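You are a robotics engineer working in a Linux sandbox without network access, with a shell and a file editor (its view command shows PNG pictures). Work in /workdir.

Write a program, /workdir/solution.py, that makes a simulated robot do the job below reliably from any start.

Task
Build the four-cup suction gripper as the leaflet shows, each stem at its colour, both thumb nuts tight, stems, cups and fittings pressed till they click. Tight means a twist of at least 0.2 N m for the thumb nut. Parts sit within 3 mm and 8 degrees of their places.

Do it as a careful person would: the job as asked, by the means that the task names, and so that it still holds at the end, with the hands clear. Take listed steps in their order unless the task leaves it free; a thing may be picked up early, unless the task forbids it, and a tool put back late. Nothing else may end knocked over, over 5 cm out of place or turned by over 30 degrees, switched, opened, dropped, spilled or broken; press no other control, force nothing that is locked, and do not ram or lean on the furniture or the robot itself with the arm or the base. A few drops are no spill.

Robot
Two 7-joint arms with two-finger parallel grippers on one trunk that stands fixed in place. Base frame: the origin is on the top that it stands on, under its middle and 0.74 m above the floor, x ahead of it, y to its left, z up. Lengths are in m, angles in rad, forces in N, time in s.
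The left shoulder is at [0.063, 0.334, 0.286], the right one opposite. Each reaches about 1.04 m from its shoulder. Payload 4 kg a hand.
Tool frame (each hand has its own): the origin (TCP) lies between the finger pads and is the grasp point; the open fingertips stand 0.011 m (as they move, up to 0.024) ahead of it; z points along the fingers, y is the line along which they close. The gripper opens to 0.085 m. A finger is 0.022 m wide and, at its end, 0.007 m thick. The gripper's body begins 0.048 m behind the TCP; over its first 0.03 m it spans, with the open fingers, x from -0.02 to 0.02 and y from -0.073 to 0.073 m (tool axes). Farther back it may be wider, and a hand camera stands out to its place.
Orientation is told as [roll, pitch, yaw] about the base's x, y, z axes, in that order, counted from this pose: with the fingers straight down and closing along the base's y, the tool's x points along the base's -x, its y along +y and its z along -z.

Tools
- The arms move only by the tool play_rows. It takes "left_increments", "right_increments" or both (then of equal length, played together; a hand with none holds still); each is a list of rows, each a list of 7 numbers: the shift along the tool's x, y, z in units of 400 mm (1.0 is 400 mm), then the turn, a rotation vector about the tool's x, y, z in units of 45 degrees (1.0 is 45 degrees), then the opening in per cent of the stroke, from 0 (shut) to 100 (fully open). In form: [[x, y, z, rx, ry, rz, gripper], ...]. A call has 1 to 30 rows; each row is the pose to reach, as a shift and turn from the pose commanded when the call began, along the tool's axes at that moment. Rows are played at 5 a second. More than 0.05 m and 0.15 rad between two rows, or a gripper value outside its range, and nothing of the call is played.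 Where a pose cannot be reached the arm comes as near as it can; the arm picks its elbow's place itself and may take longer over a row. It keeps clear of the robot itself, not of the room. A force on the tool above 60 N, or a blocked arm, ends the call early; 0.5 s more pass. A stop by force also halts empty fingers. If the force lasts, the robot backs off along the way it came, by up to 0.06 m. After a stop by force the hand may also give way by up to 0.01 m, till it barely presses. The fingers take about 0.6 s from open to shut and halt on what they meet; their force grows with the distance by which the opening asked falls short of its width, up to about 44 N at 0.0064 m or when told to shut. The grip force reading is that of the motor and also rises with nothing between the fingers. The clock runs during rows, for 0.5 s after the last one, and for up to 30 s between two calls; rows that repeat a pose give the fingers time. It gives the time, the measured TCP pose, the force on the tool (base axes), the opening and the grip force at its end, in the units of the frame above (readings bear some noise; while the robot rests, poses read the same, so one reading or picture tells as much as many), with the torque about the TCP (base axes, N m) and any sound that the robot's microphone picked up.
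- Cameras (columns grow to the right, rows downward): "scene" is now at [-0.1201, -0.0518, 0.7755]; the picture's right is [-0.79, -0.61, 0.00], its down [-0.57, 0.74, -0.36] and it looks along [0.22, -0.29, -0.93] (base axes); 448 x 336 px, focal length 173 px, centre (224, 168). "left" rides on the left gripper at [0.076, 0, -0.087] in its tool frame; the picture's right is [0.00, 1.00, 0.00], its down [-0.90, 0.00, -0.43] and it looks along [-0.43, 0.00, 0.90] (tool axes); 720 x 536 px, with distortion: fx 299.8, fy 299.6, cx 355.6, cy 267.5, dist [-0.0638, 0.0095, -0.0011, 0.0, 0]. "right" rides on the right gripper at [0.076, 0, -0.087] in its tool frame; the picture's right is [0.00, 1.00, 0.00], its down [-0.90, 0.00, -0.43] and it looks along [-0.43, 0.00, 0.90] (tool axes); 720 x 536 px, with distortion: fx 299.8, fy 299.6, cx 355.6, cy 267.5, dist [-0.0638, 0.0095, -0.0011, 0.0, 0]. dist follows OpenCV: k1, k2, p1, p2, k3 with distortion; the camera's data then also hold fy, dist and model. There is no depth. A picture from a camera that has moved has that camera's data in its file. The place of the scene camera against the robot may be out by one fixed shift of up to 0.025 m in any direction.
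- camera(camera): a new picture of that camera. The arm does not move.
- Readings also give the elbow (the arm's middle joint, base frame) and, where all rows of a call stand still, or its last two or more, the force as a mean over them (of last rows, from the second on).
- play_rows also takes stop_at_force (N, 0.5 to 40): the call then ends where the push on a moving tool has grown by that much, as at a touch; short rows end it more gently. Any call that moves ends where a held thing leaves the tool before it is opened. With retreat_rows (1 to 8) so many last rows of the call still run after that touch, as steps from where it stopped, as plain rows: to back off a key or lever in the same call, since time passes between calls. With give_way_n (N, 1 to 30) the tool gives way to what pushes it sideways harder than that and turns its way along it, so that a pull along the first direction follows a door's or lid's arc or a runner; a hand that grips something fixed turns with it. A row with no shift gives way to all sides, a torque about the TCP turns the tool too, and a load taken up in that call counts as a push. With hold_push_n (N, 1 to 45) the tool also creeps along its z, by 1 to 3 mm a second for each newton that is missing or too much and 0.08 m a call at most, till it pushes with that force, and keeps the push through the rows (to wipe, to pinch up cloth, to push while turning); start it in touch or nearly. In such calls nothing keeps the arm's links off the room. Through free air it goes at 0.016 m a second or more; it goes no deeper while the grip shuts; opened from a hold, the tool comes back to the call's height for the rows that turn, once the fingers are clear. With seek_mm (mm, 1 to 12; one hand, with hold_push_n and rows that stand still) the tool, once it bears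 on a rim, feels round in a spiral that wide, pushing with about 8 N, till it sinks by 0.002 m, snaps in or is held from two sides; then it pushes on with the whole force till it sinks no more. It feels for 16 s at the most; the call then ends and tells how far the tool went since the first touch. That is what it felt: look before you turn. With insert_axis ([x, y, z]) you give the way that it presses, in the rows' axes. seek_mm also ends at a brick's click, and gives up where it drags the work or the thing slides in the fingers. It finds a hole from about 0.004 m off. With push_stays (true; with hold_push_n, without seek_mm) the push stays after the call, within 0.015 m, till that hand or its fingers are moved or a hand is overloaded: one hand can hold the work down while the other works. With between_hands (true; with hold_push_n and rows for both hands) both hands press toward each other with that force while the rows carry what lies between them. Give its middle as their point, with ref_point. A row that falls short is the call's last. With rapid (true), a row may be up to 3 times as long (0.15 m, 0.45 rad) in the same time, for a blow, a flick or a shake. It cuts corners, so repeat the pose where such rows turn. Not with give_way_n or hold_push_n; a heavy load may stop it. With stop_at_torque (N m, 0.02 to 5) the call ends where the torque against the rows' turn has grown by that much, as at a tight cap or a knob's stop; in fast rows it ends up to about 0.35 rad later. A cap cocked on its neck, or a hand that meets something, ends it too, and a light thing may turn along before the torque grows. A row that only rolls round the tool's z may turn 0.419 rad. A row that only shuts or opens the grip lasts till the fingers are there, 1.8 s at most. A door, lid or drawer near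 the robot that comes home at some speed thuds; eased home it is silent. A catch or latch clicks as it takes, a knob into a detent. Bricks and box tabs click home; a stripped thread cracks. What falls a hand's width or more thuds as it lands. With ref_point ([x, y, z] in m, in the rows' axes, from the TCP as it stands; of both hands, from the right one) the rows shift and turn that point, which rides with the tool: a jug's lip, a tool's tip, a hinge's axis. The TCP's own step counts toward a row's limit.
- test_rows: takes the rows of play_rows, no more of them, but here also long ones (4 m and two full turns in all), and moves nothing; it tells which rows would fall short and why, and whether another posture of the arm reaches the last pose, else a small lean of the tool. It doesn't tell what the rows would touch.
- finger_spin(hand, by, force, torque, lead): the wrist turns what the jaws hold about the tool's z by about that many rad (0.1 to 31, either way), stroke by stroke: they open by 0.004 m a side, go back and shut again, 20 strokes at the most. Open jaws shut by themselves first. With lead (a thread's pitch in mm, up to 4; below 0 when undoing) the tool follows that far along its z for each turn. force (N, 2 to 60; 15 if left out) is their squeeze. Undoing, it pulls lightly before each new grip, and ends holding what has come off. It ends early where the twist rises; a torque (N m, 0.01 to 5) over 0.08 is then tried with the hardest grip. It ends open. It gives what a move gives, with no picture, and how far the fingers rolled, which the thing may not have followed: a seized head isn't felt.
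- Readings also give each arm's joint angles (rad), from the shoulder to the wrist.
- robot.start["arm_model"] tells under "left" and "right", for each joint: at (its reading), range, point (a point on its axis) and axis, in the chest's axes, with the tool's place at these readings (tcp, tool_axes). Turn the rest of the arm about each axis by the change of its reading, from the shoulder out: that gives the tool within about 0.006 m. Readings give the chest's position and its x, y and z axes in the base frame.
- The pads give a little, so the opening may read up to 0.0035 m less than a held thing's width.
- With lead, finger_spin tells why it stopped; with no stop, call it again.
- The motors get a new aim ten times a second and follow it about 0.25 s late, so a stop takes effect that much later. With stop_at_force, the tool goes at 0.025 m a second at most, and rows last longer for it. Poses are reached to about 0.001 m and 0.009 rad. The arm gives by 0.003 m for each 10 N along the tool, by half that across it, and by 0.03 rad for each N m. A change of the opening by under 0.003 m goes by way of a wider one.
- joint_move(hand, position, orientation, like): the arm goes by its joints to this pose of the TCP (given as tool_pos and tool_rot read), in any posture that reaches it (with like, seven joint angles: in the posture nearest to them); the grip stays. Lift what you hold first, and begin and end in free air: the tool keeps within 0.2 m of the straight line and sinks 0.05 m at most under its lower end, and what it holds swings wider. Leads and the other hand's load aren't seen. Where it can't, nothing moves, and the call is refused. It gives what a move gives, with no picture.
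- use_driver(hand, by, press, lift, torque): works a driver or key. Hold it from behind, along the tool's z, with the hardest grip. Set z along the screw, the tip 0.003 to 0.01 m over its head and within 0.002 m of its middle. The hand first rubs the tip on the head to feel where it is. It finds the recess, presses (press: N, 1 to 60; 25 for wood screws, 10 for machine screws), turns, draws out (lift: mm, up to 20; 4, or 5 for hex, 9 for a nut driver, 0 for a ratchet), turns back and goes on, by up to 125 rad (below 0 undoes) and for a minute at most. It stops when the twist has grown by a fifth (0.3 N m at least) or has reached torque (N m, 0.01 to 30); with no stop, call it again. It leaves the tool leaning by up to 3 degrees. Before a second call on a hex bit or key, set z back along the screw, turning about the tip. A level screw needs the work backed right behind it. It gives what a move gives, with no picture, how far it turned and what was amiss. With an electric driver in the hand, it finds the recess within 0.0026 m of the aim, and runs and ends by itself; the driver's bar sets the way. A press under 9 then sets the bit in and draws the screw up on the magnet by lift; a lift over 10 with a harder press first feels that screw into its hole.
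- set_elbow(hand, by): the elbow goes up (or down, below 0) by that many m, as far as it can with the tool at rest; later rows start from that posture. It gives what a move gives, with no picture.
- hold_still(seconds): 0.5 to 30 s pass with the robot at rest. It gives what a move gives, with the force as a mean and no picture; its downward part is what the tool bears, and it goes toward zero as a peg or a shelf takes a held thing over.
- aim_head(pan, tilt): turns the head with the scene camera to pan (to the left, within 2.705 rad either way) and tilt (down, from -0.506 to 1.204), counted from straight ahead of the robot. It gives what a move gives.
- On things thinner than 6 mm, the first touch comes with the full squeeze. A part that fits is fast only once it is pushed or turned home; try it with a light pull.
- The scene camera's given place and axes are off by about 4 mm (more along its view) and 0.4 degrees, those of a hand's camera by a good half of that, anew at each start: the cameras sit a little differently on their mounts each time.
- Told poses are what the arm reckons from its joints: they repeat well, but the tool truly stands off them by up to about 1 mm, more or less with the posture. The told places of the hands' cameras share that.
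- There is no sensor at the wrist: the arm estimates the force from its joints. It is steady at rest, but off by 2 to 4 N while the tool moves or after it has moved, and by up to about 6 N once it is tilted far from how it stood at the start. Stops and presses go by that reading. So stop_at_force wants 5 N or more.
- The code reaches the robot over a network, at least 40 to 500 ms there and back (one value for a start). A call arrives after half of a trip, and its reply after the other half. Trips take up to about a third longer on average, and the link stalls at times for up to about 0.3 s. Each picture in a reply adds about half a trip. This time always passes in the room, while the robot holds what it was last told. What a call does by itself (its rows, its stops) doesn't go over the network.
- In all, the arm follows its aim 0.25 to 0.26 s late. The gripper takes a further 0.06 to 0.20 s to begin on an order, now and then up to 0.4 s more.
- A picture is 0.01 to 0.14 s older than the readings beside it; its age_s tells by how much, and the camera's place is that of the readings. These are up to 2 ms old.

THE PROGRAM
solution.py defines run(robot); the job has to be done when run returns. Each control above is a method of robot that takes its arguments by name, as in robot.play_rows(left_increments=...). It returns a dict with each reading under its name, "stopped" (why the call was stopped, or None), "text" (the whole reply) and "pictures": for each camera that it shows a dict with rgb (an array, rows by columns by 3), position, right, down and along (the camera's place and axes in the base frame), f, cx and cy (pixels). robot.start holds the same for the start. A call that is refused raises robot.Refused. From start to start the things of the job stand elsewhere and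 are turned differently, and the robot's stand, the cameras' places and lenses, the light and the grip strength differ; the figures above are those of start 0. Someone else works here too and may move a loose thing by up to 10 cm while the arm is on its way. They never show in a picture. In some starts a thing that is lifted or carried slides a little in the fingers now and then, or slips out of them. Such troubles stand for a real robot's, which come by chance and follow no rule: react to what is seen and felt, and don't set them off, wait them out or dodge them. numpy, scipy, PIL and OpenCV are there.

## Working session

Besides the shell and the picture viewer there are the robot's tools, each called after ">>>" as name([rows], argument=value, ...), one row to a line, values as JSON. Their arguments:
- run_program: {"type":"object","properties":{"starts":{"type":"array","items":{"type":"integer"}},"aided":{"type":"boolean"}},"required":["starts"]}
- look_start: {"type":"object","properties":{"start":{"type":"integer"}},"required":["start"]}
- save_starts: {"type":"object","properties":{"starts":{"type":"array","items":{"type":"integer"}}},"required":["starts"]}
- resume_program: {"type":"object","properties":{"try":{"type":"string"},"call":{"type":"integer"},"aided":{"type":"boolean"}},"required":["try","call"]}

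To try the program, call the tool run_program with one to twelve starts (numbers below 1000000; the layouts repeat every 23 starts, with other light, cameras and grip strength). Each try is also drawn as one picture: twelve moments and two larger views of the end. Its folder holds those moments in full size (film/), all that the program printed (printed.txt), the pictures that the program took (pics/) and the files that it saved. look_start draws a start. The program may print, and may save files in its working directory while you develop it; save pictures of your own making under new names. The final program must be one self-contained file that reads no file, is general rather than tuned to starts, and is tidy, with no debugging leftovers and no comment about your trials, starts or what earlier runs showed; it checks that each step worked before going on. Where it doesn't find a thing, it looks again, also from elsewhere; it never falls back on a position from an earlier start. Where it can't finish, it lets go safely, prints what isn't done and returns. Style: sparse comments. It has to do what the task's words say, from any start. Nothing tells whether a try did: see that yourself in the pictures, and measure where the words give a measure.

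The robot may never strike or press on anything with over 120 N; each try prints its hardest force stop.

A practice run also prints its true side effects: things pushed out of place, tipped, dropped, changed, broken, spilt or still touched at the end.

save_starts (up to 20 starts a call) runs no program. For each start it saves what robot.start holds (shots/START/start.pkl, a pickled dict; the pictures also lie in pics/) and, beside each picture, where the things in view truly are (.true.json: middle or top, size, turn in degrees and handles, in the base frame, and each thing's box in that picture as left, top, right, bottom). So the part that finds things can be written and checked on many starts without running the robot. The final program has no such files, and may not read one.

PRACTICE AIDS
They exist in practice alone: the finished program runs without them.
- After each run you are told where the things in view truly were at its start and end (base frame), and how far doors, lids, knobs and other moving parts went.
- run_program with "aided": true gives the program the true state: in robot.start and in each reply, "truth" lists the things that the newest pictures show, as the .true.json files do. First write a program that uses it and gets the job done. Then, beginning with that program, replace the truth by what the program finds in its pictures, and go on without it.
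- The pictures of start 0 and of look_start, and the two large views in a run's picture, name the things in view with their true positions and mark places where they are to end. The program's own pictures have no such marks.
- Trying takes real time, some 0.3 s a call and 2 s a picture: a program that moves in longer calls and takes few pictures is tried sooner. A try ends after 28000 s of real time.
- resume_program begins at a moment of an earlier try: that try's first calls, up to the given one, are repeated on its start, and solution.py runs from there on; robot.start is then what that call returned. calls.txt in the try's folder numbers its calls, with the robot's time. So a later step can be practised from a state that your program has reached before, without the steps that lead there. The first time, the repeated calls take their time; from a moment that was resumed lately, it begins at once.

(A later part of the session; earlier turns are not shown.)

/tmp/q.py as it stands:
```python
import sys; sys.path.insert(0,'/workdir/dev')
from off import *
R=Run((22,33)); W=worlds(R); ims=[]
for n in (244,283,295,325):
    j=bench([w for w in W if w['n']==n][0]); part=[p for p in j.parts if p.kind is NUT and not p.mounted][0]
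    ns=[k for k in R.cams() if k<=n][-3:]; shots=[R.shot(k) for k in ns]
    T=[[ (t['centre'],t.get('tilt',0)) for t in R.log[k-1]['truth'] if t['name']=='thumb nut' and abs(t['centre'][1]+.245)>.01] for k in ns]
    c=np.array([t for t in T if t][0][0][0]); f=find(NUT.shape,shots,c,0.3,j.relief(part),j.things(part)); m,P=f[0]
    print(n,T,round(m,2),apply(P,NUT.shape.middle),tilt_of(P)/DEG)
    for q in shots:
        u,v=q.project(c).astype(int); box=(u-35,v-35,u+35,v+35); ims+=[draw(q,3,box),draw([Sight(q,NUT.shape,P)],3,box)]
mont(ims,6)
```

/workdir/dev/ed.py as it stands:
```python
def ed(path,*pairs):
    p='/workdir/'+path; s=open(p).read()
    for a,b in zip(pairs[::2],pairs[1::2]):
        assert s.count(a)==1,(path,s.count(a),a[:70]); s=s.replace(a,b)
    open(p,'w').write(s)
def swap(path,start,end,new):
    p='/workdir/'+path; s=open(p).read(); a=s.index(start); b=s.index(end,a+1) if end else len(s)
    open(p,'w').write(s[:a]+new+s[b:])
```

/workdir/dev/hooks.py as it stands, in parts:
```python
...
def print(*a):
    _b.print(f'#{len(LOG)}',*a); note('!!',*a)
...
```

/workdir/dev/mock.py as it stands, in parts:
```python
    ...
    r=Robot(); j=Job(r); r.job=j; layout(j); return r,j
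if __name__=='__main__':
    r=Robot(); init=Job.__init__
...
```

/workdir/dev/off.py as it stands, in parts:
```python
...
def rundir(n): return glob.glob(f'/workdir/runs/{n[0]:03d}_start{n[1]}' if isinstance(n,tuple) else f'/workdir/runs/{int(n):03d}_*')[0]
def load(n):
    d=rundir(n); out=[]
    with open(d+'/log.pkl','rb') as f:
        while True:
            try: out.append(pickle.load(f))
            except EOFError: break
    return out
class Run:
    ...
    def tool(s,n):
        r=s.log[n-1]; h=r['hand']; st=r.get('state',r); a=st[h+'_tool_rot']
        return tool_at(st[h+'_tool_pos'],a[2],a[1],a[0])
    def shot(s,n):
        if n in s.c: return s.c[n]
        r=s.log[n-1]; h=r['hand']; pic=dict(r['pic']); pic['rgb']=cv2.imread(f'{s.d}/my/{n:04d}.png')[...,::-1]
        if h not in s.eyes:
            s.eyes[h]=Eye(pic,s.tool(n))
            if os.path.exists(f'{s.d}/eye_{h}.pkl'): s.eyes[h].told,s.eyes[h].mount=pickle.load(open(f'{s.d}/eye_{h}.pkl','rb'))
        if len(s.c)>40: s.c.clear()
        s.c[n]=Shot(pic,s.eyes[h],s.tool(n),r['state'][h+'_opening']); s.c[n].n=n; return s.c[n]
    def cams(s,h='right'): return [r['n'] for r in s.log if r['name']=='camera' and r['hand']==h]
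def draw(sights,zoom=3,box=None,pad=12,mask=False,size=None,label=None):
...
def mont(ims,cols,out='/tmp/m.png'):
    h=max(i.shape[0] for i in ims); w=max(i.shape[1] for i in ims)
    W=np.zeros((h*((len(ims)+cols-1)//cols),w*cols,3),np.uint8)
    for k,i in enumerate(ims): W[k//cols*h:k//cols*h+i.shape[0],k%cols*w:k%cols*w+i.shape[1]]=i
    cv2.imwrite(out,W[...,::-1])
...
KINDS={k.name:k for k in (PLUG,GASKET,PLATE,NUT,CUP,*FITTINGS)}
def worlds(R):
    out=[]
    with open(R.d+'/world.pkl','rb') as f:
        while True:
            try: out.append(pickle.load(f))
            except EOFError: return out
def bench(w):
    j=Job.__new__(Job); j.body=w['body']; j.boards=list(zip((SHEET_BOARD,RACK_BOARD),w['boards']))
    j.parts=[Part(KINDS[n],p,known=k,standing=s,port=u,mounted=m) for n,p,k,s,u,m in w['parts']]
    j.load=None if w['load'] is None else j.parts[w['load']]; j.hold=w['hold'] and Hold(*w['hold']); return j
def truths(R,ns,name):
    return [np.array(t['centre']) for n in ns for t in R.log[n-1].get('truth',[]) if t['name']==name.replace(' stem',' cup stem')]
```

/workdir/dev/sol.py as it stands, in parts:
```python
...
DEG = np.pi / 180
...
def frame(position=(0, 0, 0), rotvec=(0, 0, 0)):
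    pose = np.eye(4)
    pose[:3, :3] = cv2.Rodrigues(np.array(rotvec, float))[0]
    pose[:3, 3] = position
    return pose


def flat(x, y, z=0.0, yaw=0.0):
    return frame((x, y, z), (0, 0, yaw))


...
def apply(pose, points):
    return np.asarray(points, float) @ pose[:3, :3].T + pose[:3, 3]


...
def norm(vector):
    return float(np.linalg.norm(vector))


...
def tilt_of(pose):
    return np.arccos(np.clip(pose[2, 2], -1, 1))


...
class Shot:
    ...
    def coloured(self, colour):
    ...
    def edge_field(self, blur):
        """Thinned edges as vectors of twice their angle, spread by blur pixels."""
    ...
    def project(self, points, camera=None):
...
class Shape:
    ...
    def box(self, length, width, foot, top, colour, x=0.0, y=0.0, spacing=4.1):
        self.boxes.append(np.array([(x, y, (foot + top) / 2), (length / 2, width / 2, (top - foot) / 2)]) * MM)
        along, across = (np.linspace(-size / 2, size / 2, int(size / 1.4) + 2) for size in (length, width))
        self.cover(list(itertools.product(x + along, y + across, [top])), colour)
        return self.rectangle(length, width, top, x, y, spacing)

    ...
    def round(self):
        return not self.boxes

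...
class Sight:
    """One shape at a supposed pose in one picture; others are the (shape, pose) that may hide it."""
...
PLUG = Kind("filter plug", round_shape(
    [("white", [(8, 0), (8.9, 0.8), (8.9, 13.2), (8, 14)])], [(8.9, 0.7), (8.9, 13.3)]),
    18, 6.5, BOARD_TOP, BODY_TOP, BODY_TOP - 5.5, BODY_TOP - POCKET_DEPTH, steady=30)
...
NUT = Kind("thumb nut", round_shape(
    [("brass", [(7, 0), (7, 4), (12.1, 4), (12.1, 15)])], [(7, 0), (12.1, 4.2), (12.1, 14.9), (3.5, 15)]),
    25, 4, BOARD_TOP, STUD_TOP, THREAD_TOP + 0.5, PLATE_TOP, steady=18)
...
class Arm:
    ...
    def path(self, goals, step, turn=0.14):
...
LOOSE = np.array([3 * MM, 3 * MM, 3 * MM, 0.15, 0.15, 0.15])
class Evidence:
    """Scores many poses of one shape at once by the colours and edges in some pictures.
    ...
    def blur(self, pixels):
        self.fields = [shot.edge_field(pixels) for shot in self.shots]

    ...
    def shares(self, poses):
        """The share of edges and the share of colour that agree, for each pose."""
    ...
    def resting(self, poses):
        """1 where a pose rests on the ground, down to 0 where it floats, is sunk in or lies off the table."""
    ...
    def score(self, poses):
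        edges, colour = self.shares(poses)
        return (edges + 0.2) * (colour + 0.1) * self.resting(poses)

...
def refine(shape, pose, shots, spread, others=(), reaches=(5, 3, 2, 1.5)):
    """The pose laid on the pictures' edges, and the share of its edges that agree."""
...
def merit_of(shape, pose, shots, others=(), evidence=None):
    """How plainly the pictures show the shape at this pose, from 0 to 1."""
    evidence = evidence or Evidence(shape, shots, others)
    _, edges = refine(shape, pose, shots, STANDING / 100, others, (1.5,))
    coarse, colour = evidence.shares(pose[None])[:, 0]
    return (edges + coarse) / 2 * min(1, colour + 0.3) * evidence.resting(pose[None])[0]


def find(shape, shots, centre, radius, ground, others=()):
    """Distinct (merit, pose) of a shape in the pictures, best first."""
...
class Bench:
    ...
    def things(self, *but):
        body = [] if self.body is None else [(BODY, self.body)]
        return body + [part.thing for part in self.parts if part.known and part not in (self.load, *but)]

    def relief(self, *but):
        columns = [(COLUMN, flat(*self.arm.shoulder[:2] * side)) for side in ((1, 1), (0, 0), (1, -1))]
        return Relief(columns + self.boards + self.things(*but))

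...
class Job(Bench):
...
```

View /tmp/m.png

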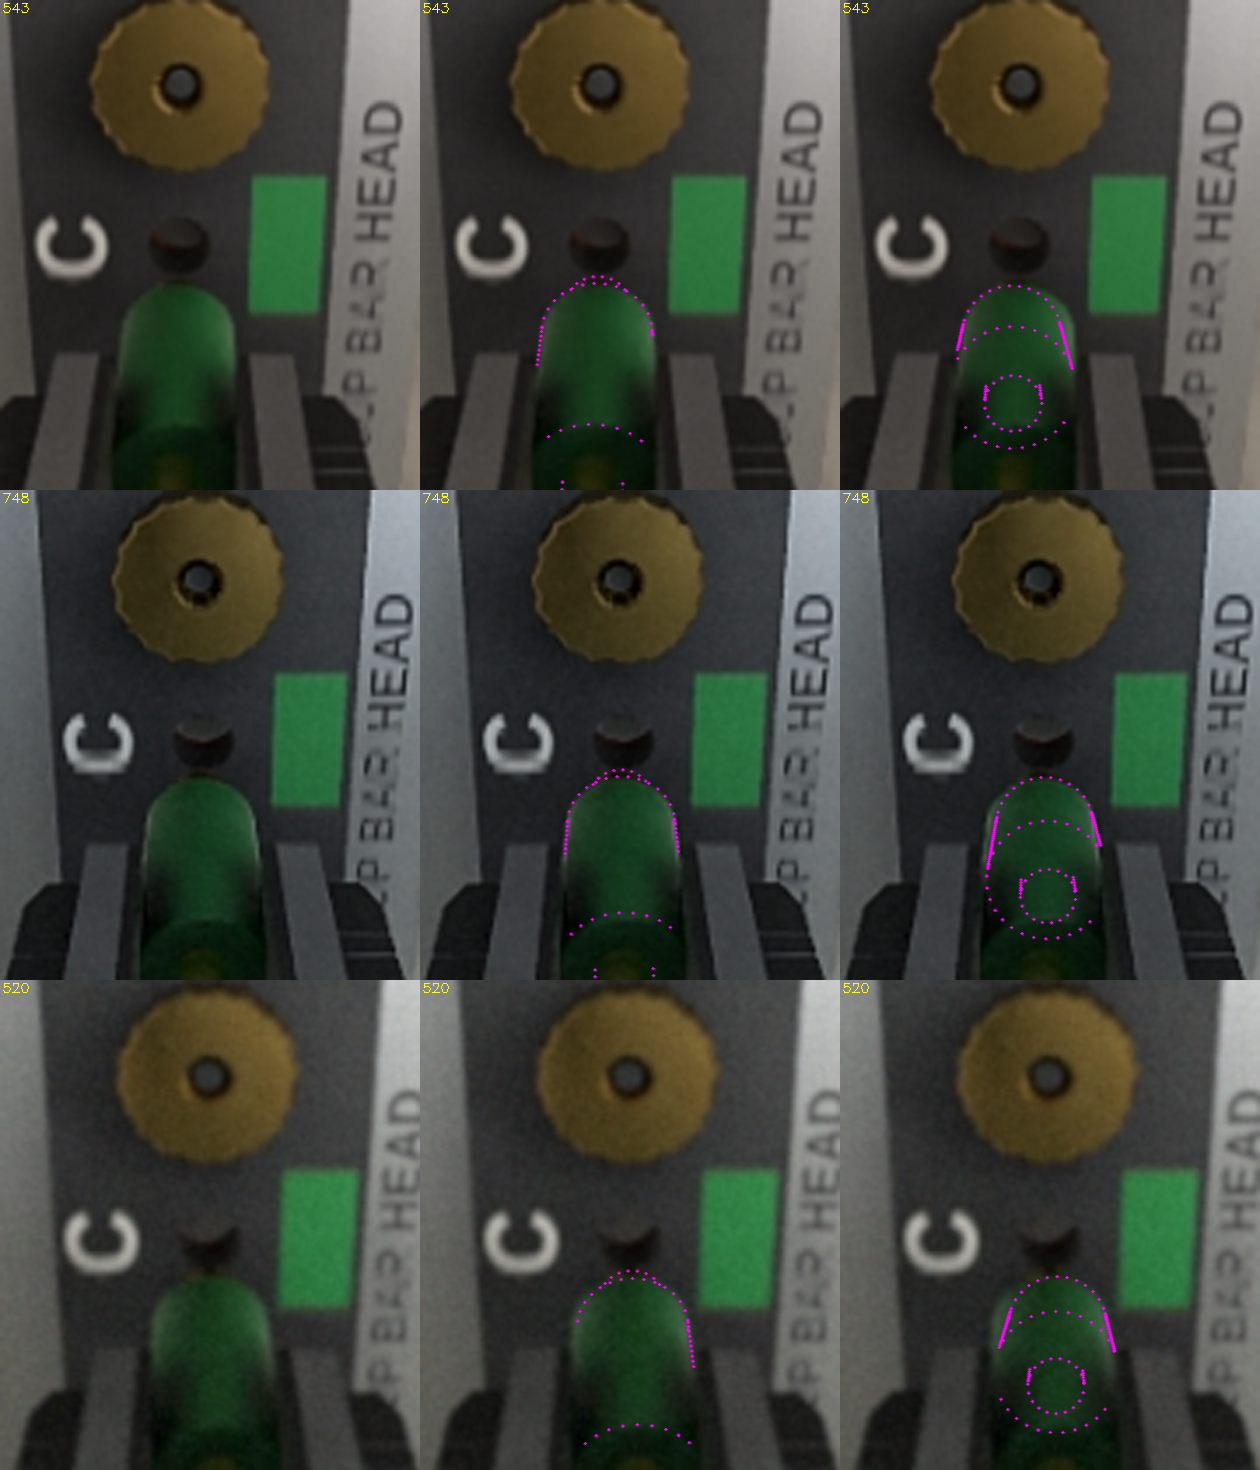

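```bash
cd /workdir; sed -i 's/(244,283,295,325)/(245,284,296,326)/' /tmp/q.py; python3 /tmp/q.py
```

```text
Traceback (most recent call last):
  File "/tmp/q.py", line 8, in <module>
    c=np.array([t for t in T if t][0][0][0]); f=find(NUT.shape,shots,c,0.3,j.relief(part),j.things(part)); m,P=f[0]
                                                                           ~~~~~~~~^^^^^^
  File "/workdir/dev/sol.py", line 1118, in relief
    columns = [(COLUMN, flat(*self.arm.shoulder[:2] * side)) for side in ((1, 1), (0, 0), (1, -1))]
                              ^^^^^^^^
AttributeError: 'Job' object has no attribute 'arm'
```

```bash
cd /workdir; cat /tmp/t4.py; PYTHONPATH=dev python3 - <<'E'
from ed import *
ed('dev/off.py',"j=Job.__new__(Job); j.body","st=pickle.load(open('/workdir/shots/8/start.pkl','rb')); j=Job(type('R',(),{'start':st})); j.body")
E
python3 /tmp/q.py
```

```text
import sys,time; sys.path.insert(0,'/workdir/dev')
from off import *
for a in sys.argv[1:]:
    r,s,most=map(int,a.split(','))
    R=Run((r,s)); k=0
    for w in worlds(R):
        if R.log[w['n']-1]['name']!='camera' or w['load'] is not None or not any(not p[2] for p in w['parts']): continue
        k+=1
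        if k>most: break
        j=bench(w); part=[p for p in j.parts if not p.known][0]; ns=[n for n in R.cams() if n<=w['n']][-3:]
        shots=[R.shot(n) for n in ns]; t=time.time(); sh=part.kind.shape
        f=find(sh,shots,shots[1].tool[:2,3],.3,j.relief(part),j.things(part)); T=truths(R,ns,part.kind.name)
        def tag(p):
            d=min([norm(apply(p,sh.middle)-c) for c in T],default=1)
            return f'*{d*1000:.0f}' if d<.012 else ''
        print(s,ns,part.kind.name,f'{time.time()-t:.0f}s',' '.join(f"{m:.2f}{tag(p)}{(apply(p,sh.middle)*1000).round().astype(int).tolist()}t{tilt_of(p)/DEG:.0f}".replace(' ','') for m,p in f[:3]))
245 [[([0.281, -0.624, 0.016], 180)], [([0.281, -0.624, 0.016], 180)], [([0.281, -0.624, 0.016], 180)]] 0.69 [ 0.281  -0.6238  0.0152] 173.89402214719337
284 [[([0.29, -0.528, 0.02], 90)], [([0.29, -0.528, 0.02], 90)], [([0.29, -0.528, 0.02], 90)]] 0.39 [ 0.2866 -0.5294  0.0186] 61.836368979128856
296 [[([0.29, -0.528, 0.02], 90)], [([0.29, -0.528, 0.02], 90)], []] 0.5 [ 0.2921 -0.5287  0.0175] 41.16375028871666
326 [[([0.315, -0.316, 0.061], 90)], [([0.315, -0.316, 0.061], 90)], [([0.315, -0.316, 0.061], 90)]] 0.36 [ 0.3175 -0.3132  0.0577] 71.19115533907816
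```

View /tmp/m.png

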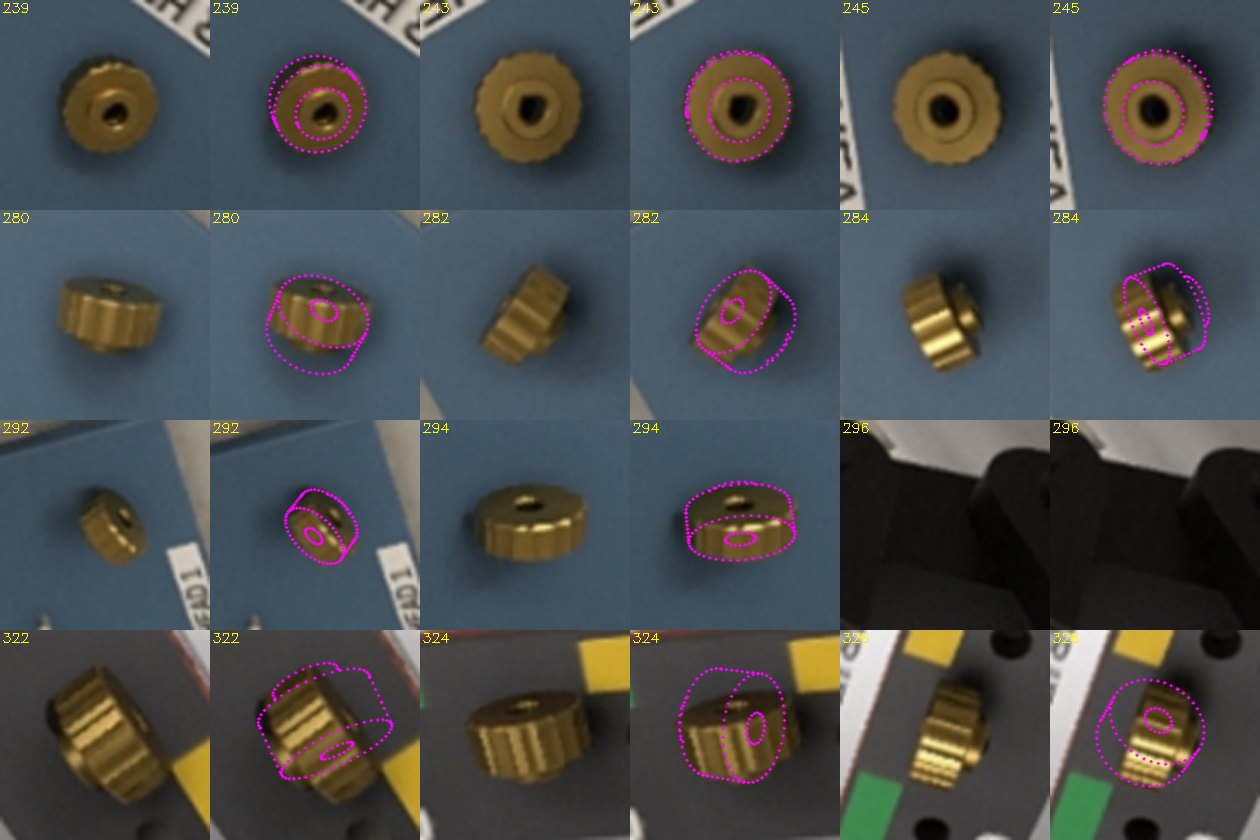

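```bash
cd /workdir; cat > /tmp/q.py <<'E'
import sys; sys.path.insert(0,'/workdir/dev')
from off import *
R=Run((22,33)); W=worlds(R); ims=[]
for n,c in ((284,(.29,-.528,.02)),(296,(.29,-.528,.02)),(326,(.315,-.316,.061))):
    j=bench([w for w in W if w['n']==n][0]); part=[p for p in j.parts if p.kind is NUT and not p.mounted][0]
    ns=[k for k in R.cams() if k<=n][-3:]; shots=[R.shot(k) for k in ns]; sh=NUT.shape
    E=Evidence(sh,shots,j.things(part),j.relief(part))
    P=np.array([flat(*c,a*DEG)@frame(rotvec=(0,np.pi/2,0))@frame(-sh.middle) for a in range(0,360,5)])
    m,F=find(sh,shots,c,0.3,j.relief(part),j.things(part))[0]
    for b in (4,2.2,1.2):
        E.blur(b); s=E.score(P); k=s.argmax(); print(n,b,k*5,round(s[k],2),E.shares(P[k:k+1]).ravel(),E.resting(P[k:k+1]),'found',E.score(F[None]),E.shares(F[None]).ravel())
    T,_=refine(sh,P[k],shots,LOOSE); print(' merit',merit_of(sh,T,shots,(),E),m,apply(T,sh.middle),tilt_of(T)/DEG)
    for q in shots:
        u,v=q.project(np.array(c)).astype(int); box=(u-35,v-35,u+35,v+35); a=draw([Sight(q,sh,T)],3,box)
        mk=cv2.resize(q.coloured('brass')[box[1]:box[3],box[0]:box[2]],None,fx=3,fy=3); e=cv2.resize(np.linalg.norm(q.edge_field(1.2),axis=2)[box[1]:box[3],box[0]:box[2]],None,fx=3,fy=3)
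        ims+=[a,(np.dstack([mk*.6,e.clip(0,1),e.clip(0,1)])*255).astype(np.uint8)]
mont(ims,6)
E
python3 /tmp/q.py
```

```text
284 4 5 0.55 [0.4777 0.7121] [1.] found [0.594] [0.5001 0.7484]
284 2.2 15 0.48 [0.4318 0.6658] [1.] found [0.519] [0.4117 0.7484]
284 1.2 25 0.4 [0.3861 0.5759] [1.] found [0.4221] [0.2975 0.7484]
 merit 0.4365516792080326 0.3820155454966242 [ 0.2897 -0.5278  0.0195] 90.703002631772
296 4 215 0.59 [0.4696 0.781 ] [1.] found [0.6736] [0.555  0.7923]
296 2.2 215 0.47 [0.3294 0.781 ] [1.] found [0.6295] [0.5055 0.7923]
296 1.2 30 0.4 [0.4827 0.4853] [1.] found [0.5375] [0.4024 0.7923]
 merit 0.5007982961642982 0.5090131175318304 [ 0.2904 -0.5266  0.0211] 92.76814467182528
326 4 275 0.54 [0.4031 0.7951] [1.] found [0.6452] [0.4767 0.8535]
326 2.2 350 0.46 [0.2648 0.887 ] [1.] found [0.5592] [0.3865 0.8535]
326 1.2 355 0.42 [0.2281 0.8795] [1.] found [0.4529] [0.275  0.8535]
 merit 0.45494475736534246 0.34104777861913355 [ 0.3146 -0.3162  0.0603] 90.0742800188904
```

View /tmp/m.png

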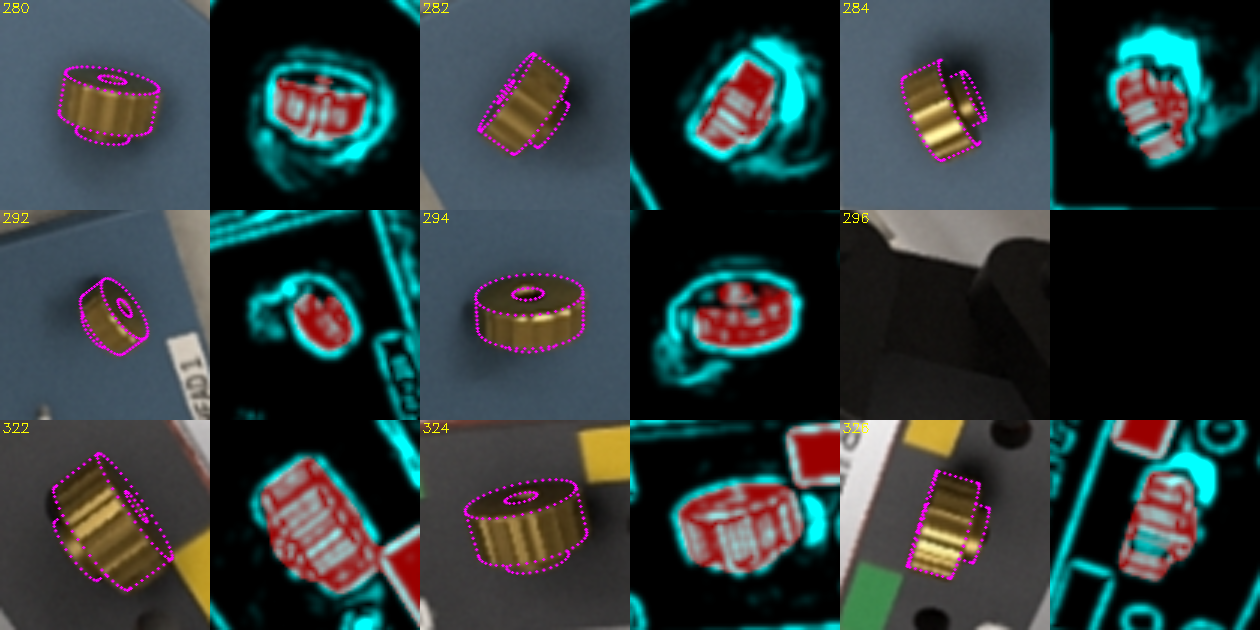

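```bash
cd /workdir; cat > dev/bench.py <<'E'
# finder benchmark on recorded searches: bench.py [filter] 
import sys,time,os; os.environ['OMP_NUM_THREADS']=os.environ['OPENBLAS_NUM_THREADS']='1'; sys.path.insert(0,'/workdir/dev')
from off import *
from multiprocessing import Pool
cv2.setNumThreads(1)
def cases():
    if os.path.exists('/tmp/cases.pkl'): return pickle.load(open('/tmp/cases.pkl','rb'))
    out=[]
    for d in sorted(glob.glob('/workdir/runs/*')):
        r=int(d.split('/')[-1][:3]); s=int(d.split('start')[1])
        if r<20 or not os.path.exists(d+'/world.pkl'): continue
        R=Run((r,s)); seen={}
        for w in worlds(R):
            if not w['n'] or R.log[w['n']-1]['name']!='camera' or w['load'] is not None or not any(not p[2] for p in w['parts']): continue
            name=[p[0] for p in w['parts'] if not p[2]][0]; ns=[n for n in R.cams() if n<=w['n']][-3:]
            known=[apply(p[1],KINDS[name].shape.middle) for p in w['parts'] if p[2] and p[0]==name]
            T=[t for n in ns for t in R.log[n-1].get('truth',[]) if t['name']==name.replace(' stem',' cup stem') and all(norm(t['centre']-k)>.008 for k in known)]
            if not any('truth' in R.log[n-1] for n in ns): continue
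            t=T[0] if T else None; far=norm((t['centre']-R.tool(ns[1])[:3,3])[:2]) if t else 9
            key=(name,tuple(np.round(t['centre'],2)) if t else None,far<.13); seen[key]=seen.get(key,0)+1
            if seen[key]>1 or (name=='green stem' and len(seen)>9): continue
            out.append((r,s,name,ns,t,far,w,[R.log[n-1] for n in ns]))
    pickle.dump(out,open('/tmp/cases.pkl','wb')); return out
def shots_of(c):
    r,s,name,ns,t,far,w,recs=c; R=Run.__new__(Run); R.d=rundir((r,s)); R.eyes={}; R.c={}; R.log={n-1:x for n,x in zip(ns,recs)}
    return [R.shot(n) for n in ns]
def one(c):
    r,s,name,ns,t,far,w,recs=c; shots=shots_of(c); j=bench(w); part=[p for p in j.parts if not p.known][0]; sh=part.kind.shape; t0=time.process_time()
    f=find(sh,shots,shots[1].tool[:2,3],.3,j.relief(part),j.things(part)); dt=time.process_time()-t0
    hit=[(m,p) for m,p in f if t and norm(apply(p,sh.middle)-t['centre'])<.02]; false=max([m for m,p in f if not t or norm(apply(p,sh.middle)-t['centre'])>=.02],default=0)
    line=f"{r}/{s}#{ns[-1]} {name.split()[-1][:4]} far{min(far,.99)*100:.0f} false{false:.2f}"; ok=None
    if t:
        line+=f" t{t.get('tilt',0)}"; ok=False
        if hit:
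            m,p=hit[0]; e=norm(apply(p,sh.middle)-t['centre'])*1000; a=abs(tilt_of(p)/DEG-t.get('tilt',0)); a=min(a,180-a) if part.kind is PLUG else a
            ok=e<2.6 and a<12; line+=f" m{m:.2f} e{e:.0f} a{a:.0f}"
        line+='' if ok else ' BAD' if far<.13 else ' bad'
    return line,ok,far,dt
if __name__=='__main__':
    C=[c for c in cases() if len(sys.argv)<2 or any(a in f'{c[0]}/{c[1]} {c[2]}' for a in sys.argv[1:])]
    with Pool(2) as p: res=p.map(one,C,1)
    for k in range(0,len(res),3): print(' | '.join(x[0].ljust(54) for x in res[k:k+3]))
    print('near',sum(x[1] is True for x in res if x[2]<.13),'/',sum(x[2]<.13 for x in res),'far',sum(x[1] is True for x in res if x[2]>=.13),'/',sum(x[1] is not None for x in res if x[2]>=.13),'t',np.mean([x[3] for x in res]))
E
time python3 dev/bench.py; python3 - <<'E'
import sys; sys.path.insert(0,'/workdir/dev')
from off import *
R=Run((22,33))
for n,c,offs in ((294,(.29,-.528,.02),[(-10,-8),(8,-9),(0,6),(-22,14),(-20,3)]),(280,(.29,-.528,.02),[(-8,-9),(8,-8),(10,16)]),(326,(.315,-.316,.061),[(3,-14),(14,-14)])):
    q=R.shot(n); u,v=q.project(np.array(c)).astype(int); print(n,[[round(float(h[v+b,u+a]),2) for h in q.hsv] for a,b in offs])
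E
```

```text
20/23#90 plug far7 false0.39 t0 m0.66 e1 a4            | 20/24#324 sile far17 false0.00 t95 m0.60 e1 a7         | 20/24#340 sile far2 false0.00 t95 m0.64 e1 a1         
20/24#352 sile far17 false0.00 t95 m0.61 e2 a5         | 20/26#144 nut far7 false0.00 t0 m0.65 e2 a2            | 20/26#156 nut far30 false0.00 t0 m0.25 e2 a162 bad    
20/26#238 nut far0 false0.00 t0 m0.65 e2 a13 BAD       | 20/27#48 plug far3 false0.27 t0 m0.74 e1 a3            | 20/28#282 coup far0 false0.00 t0 m0.48 e2 a1          
22/29#257 nut far0 false0.00 t0 m0.65 e2 a5            | 22/31#132 gask far0 false0.52 t5 m0.80 e1 a0           | 22/31#176 plat far0 false0.45 t3 m0.74 e1 a0          
22/31#370 nut far0 false0.00 t0 m0.70 e1 a6            | 22/32#82 plug far6 false0.41 t0 m0.77 e1 a1            | 22/32#160 plat far0 false0.45 t3 m0.68 e1 a0          
22/33#48 plug far4 false0.27 t0 m0.77 e1 a3            | 22/33#245 nut far7 false0.00 t180 m0.73 e4 a175 BAD    | 22/33#268 nut far0 false0.00 t180 m0.63 e4 a171 BAD   
22/33#284 nut far1 false0.00 t90 m0.42 e5 a38 BAD      | 22/33#296 nut far24 false0.00 t90 m0.49 e8 a51 bad     | 22/33#326 nut far6 false0.00 t90 m0.36 e7 a68 BAD     
22/33#338 nut far29 false0.00 t90 m0.17 e6 a61 bad     | 22/33#583 stem far3 false0.00 t110 m0.54 e1 a37 BAD    | 22/33#599 stem far3 false0.00 t90 m0.59 e1 a1         
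22/34#139 plat far0 false0.45 t3 m0.67 e0 a0           | 22/34#365 plat far0 false0.35 t3 m0.69 e1 a0           | 22/34#605 nut far0 false0.00 t0 m0.71 e1 a2           
22/34#787 stem far3 false0.00 t90 m0.57 e2 a3          | 22/34#803 stem far3 false0.00 t90 m0.62 e1 a0          | 22/34#819 stem far2 false0.00 t90 m0.61 e0 a1         
22/34#867 stem far1 false0.00 t90 m0.72 e1 a1          | 22/34#946 stem far0 false0.00 t0 m0.48 e1 a179 BAD     | 22/34#967 stem far26 false0.39 t0 m0.42 e2 a179 bad   
22/35#62 plug far5 false0.36 t0 m0.59 e3 a22 BAD       | 22/36#144 nut far5 false0.00 t0 m0.81 e2 a6            | 22/38#272 nut far0 false0.00 t0 m0.69 e2 a19 BAD      
22/38#560 stem far3 false0.00 t90 m0.55 e1 a0          | 22/38#607 stem far2 false0.00 t90 m0.58 e1 a7          | 22/38#683 stem far0 false0.00 t180 m0.48 e2 a1        
22/38#701 stem far0 false0.00 t180 m0.48 e1 a1         | 22/38#718 stem far0 false0.00 t180 m0.44 e3 a179 BAD   | 22/38#734 stem far0 false0.00 t180 m0.45 e0 a2        
22/38#750 stem far0 false0.00 t180 m0.44 e2 a179 BAD   | 22/38#773 stem far0 false0.00 t180 m0.44 e3 a178 BAD   | 22/40#90 plug far7 false0.43 t0 m0.68 e1 a5           
22/40#325 nut far0 false0.00 t0 m0.66 e2 a13 BAD      
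near 0 / 40 far 0 / 6 t 2.146050014043478
294 [[57.2, 0.38, 0.31], [52.97, 0.41, 0.38], [41.43, 0.58, 0.66], [211.1, 0.42, 0.54], [209.26, 0.43, 0.38]]
280 [[62.81, 0.2, 0.41], [108.9, 0.1, 0.38], [211.75, 0.41, 0.56]]
326 [[40.0, 0.6, 0.42], [273.8, 0.03, 0.19]]
real	0m53.775s
user	1m40.964s
sys	0m2.607s
```

```bash
cd /workdir; sed -i 's/ok=e<2.6 and a<12/ok=bool(e<2.6 and a<12)/' dev/bench.py; cat > /tmp/q.py <<'E'
import sys; sys.path.insert(0,'/workdir/dev')
from bench import *
ims=[]
for c in cases():
    if (c[1],c[3][-1]) not in ((33,599),(34,867),(34,946),(38,683),(24,340),(28,282)): continue
    shots=shots_of(c); j=bench(c[6]); part=[p for p in j.parts if not p.known][0]; sh=part.kind.shape
    m,P=find(sh,shots,c[4]['centre'],.3,j.relief(part),j.things(part))[0]
    for k,q in enumerate(shots+shots[1:2]):
        u,v=q.project(np.array(c[4]['centre'])).astype(int); box=(u-45,v-45,u+45,v+45); ims.append(draw(q if k<3 else [Sight(q,sh,P)],2,box))
mont(ims,8)
E
python3 /tmp/q.py
```

```text
(no output)
```

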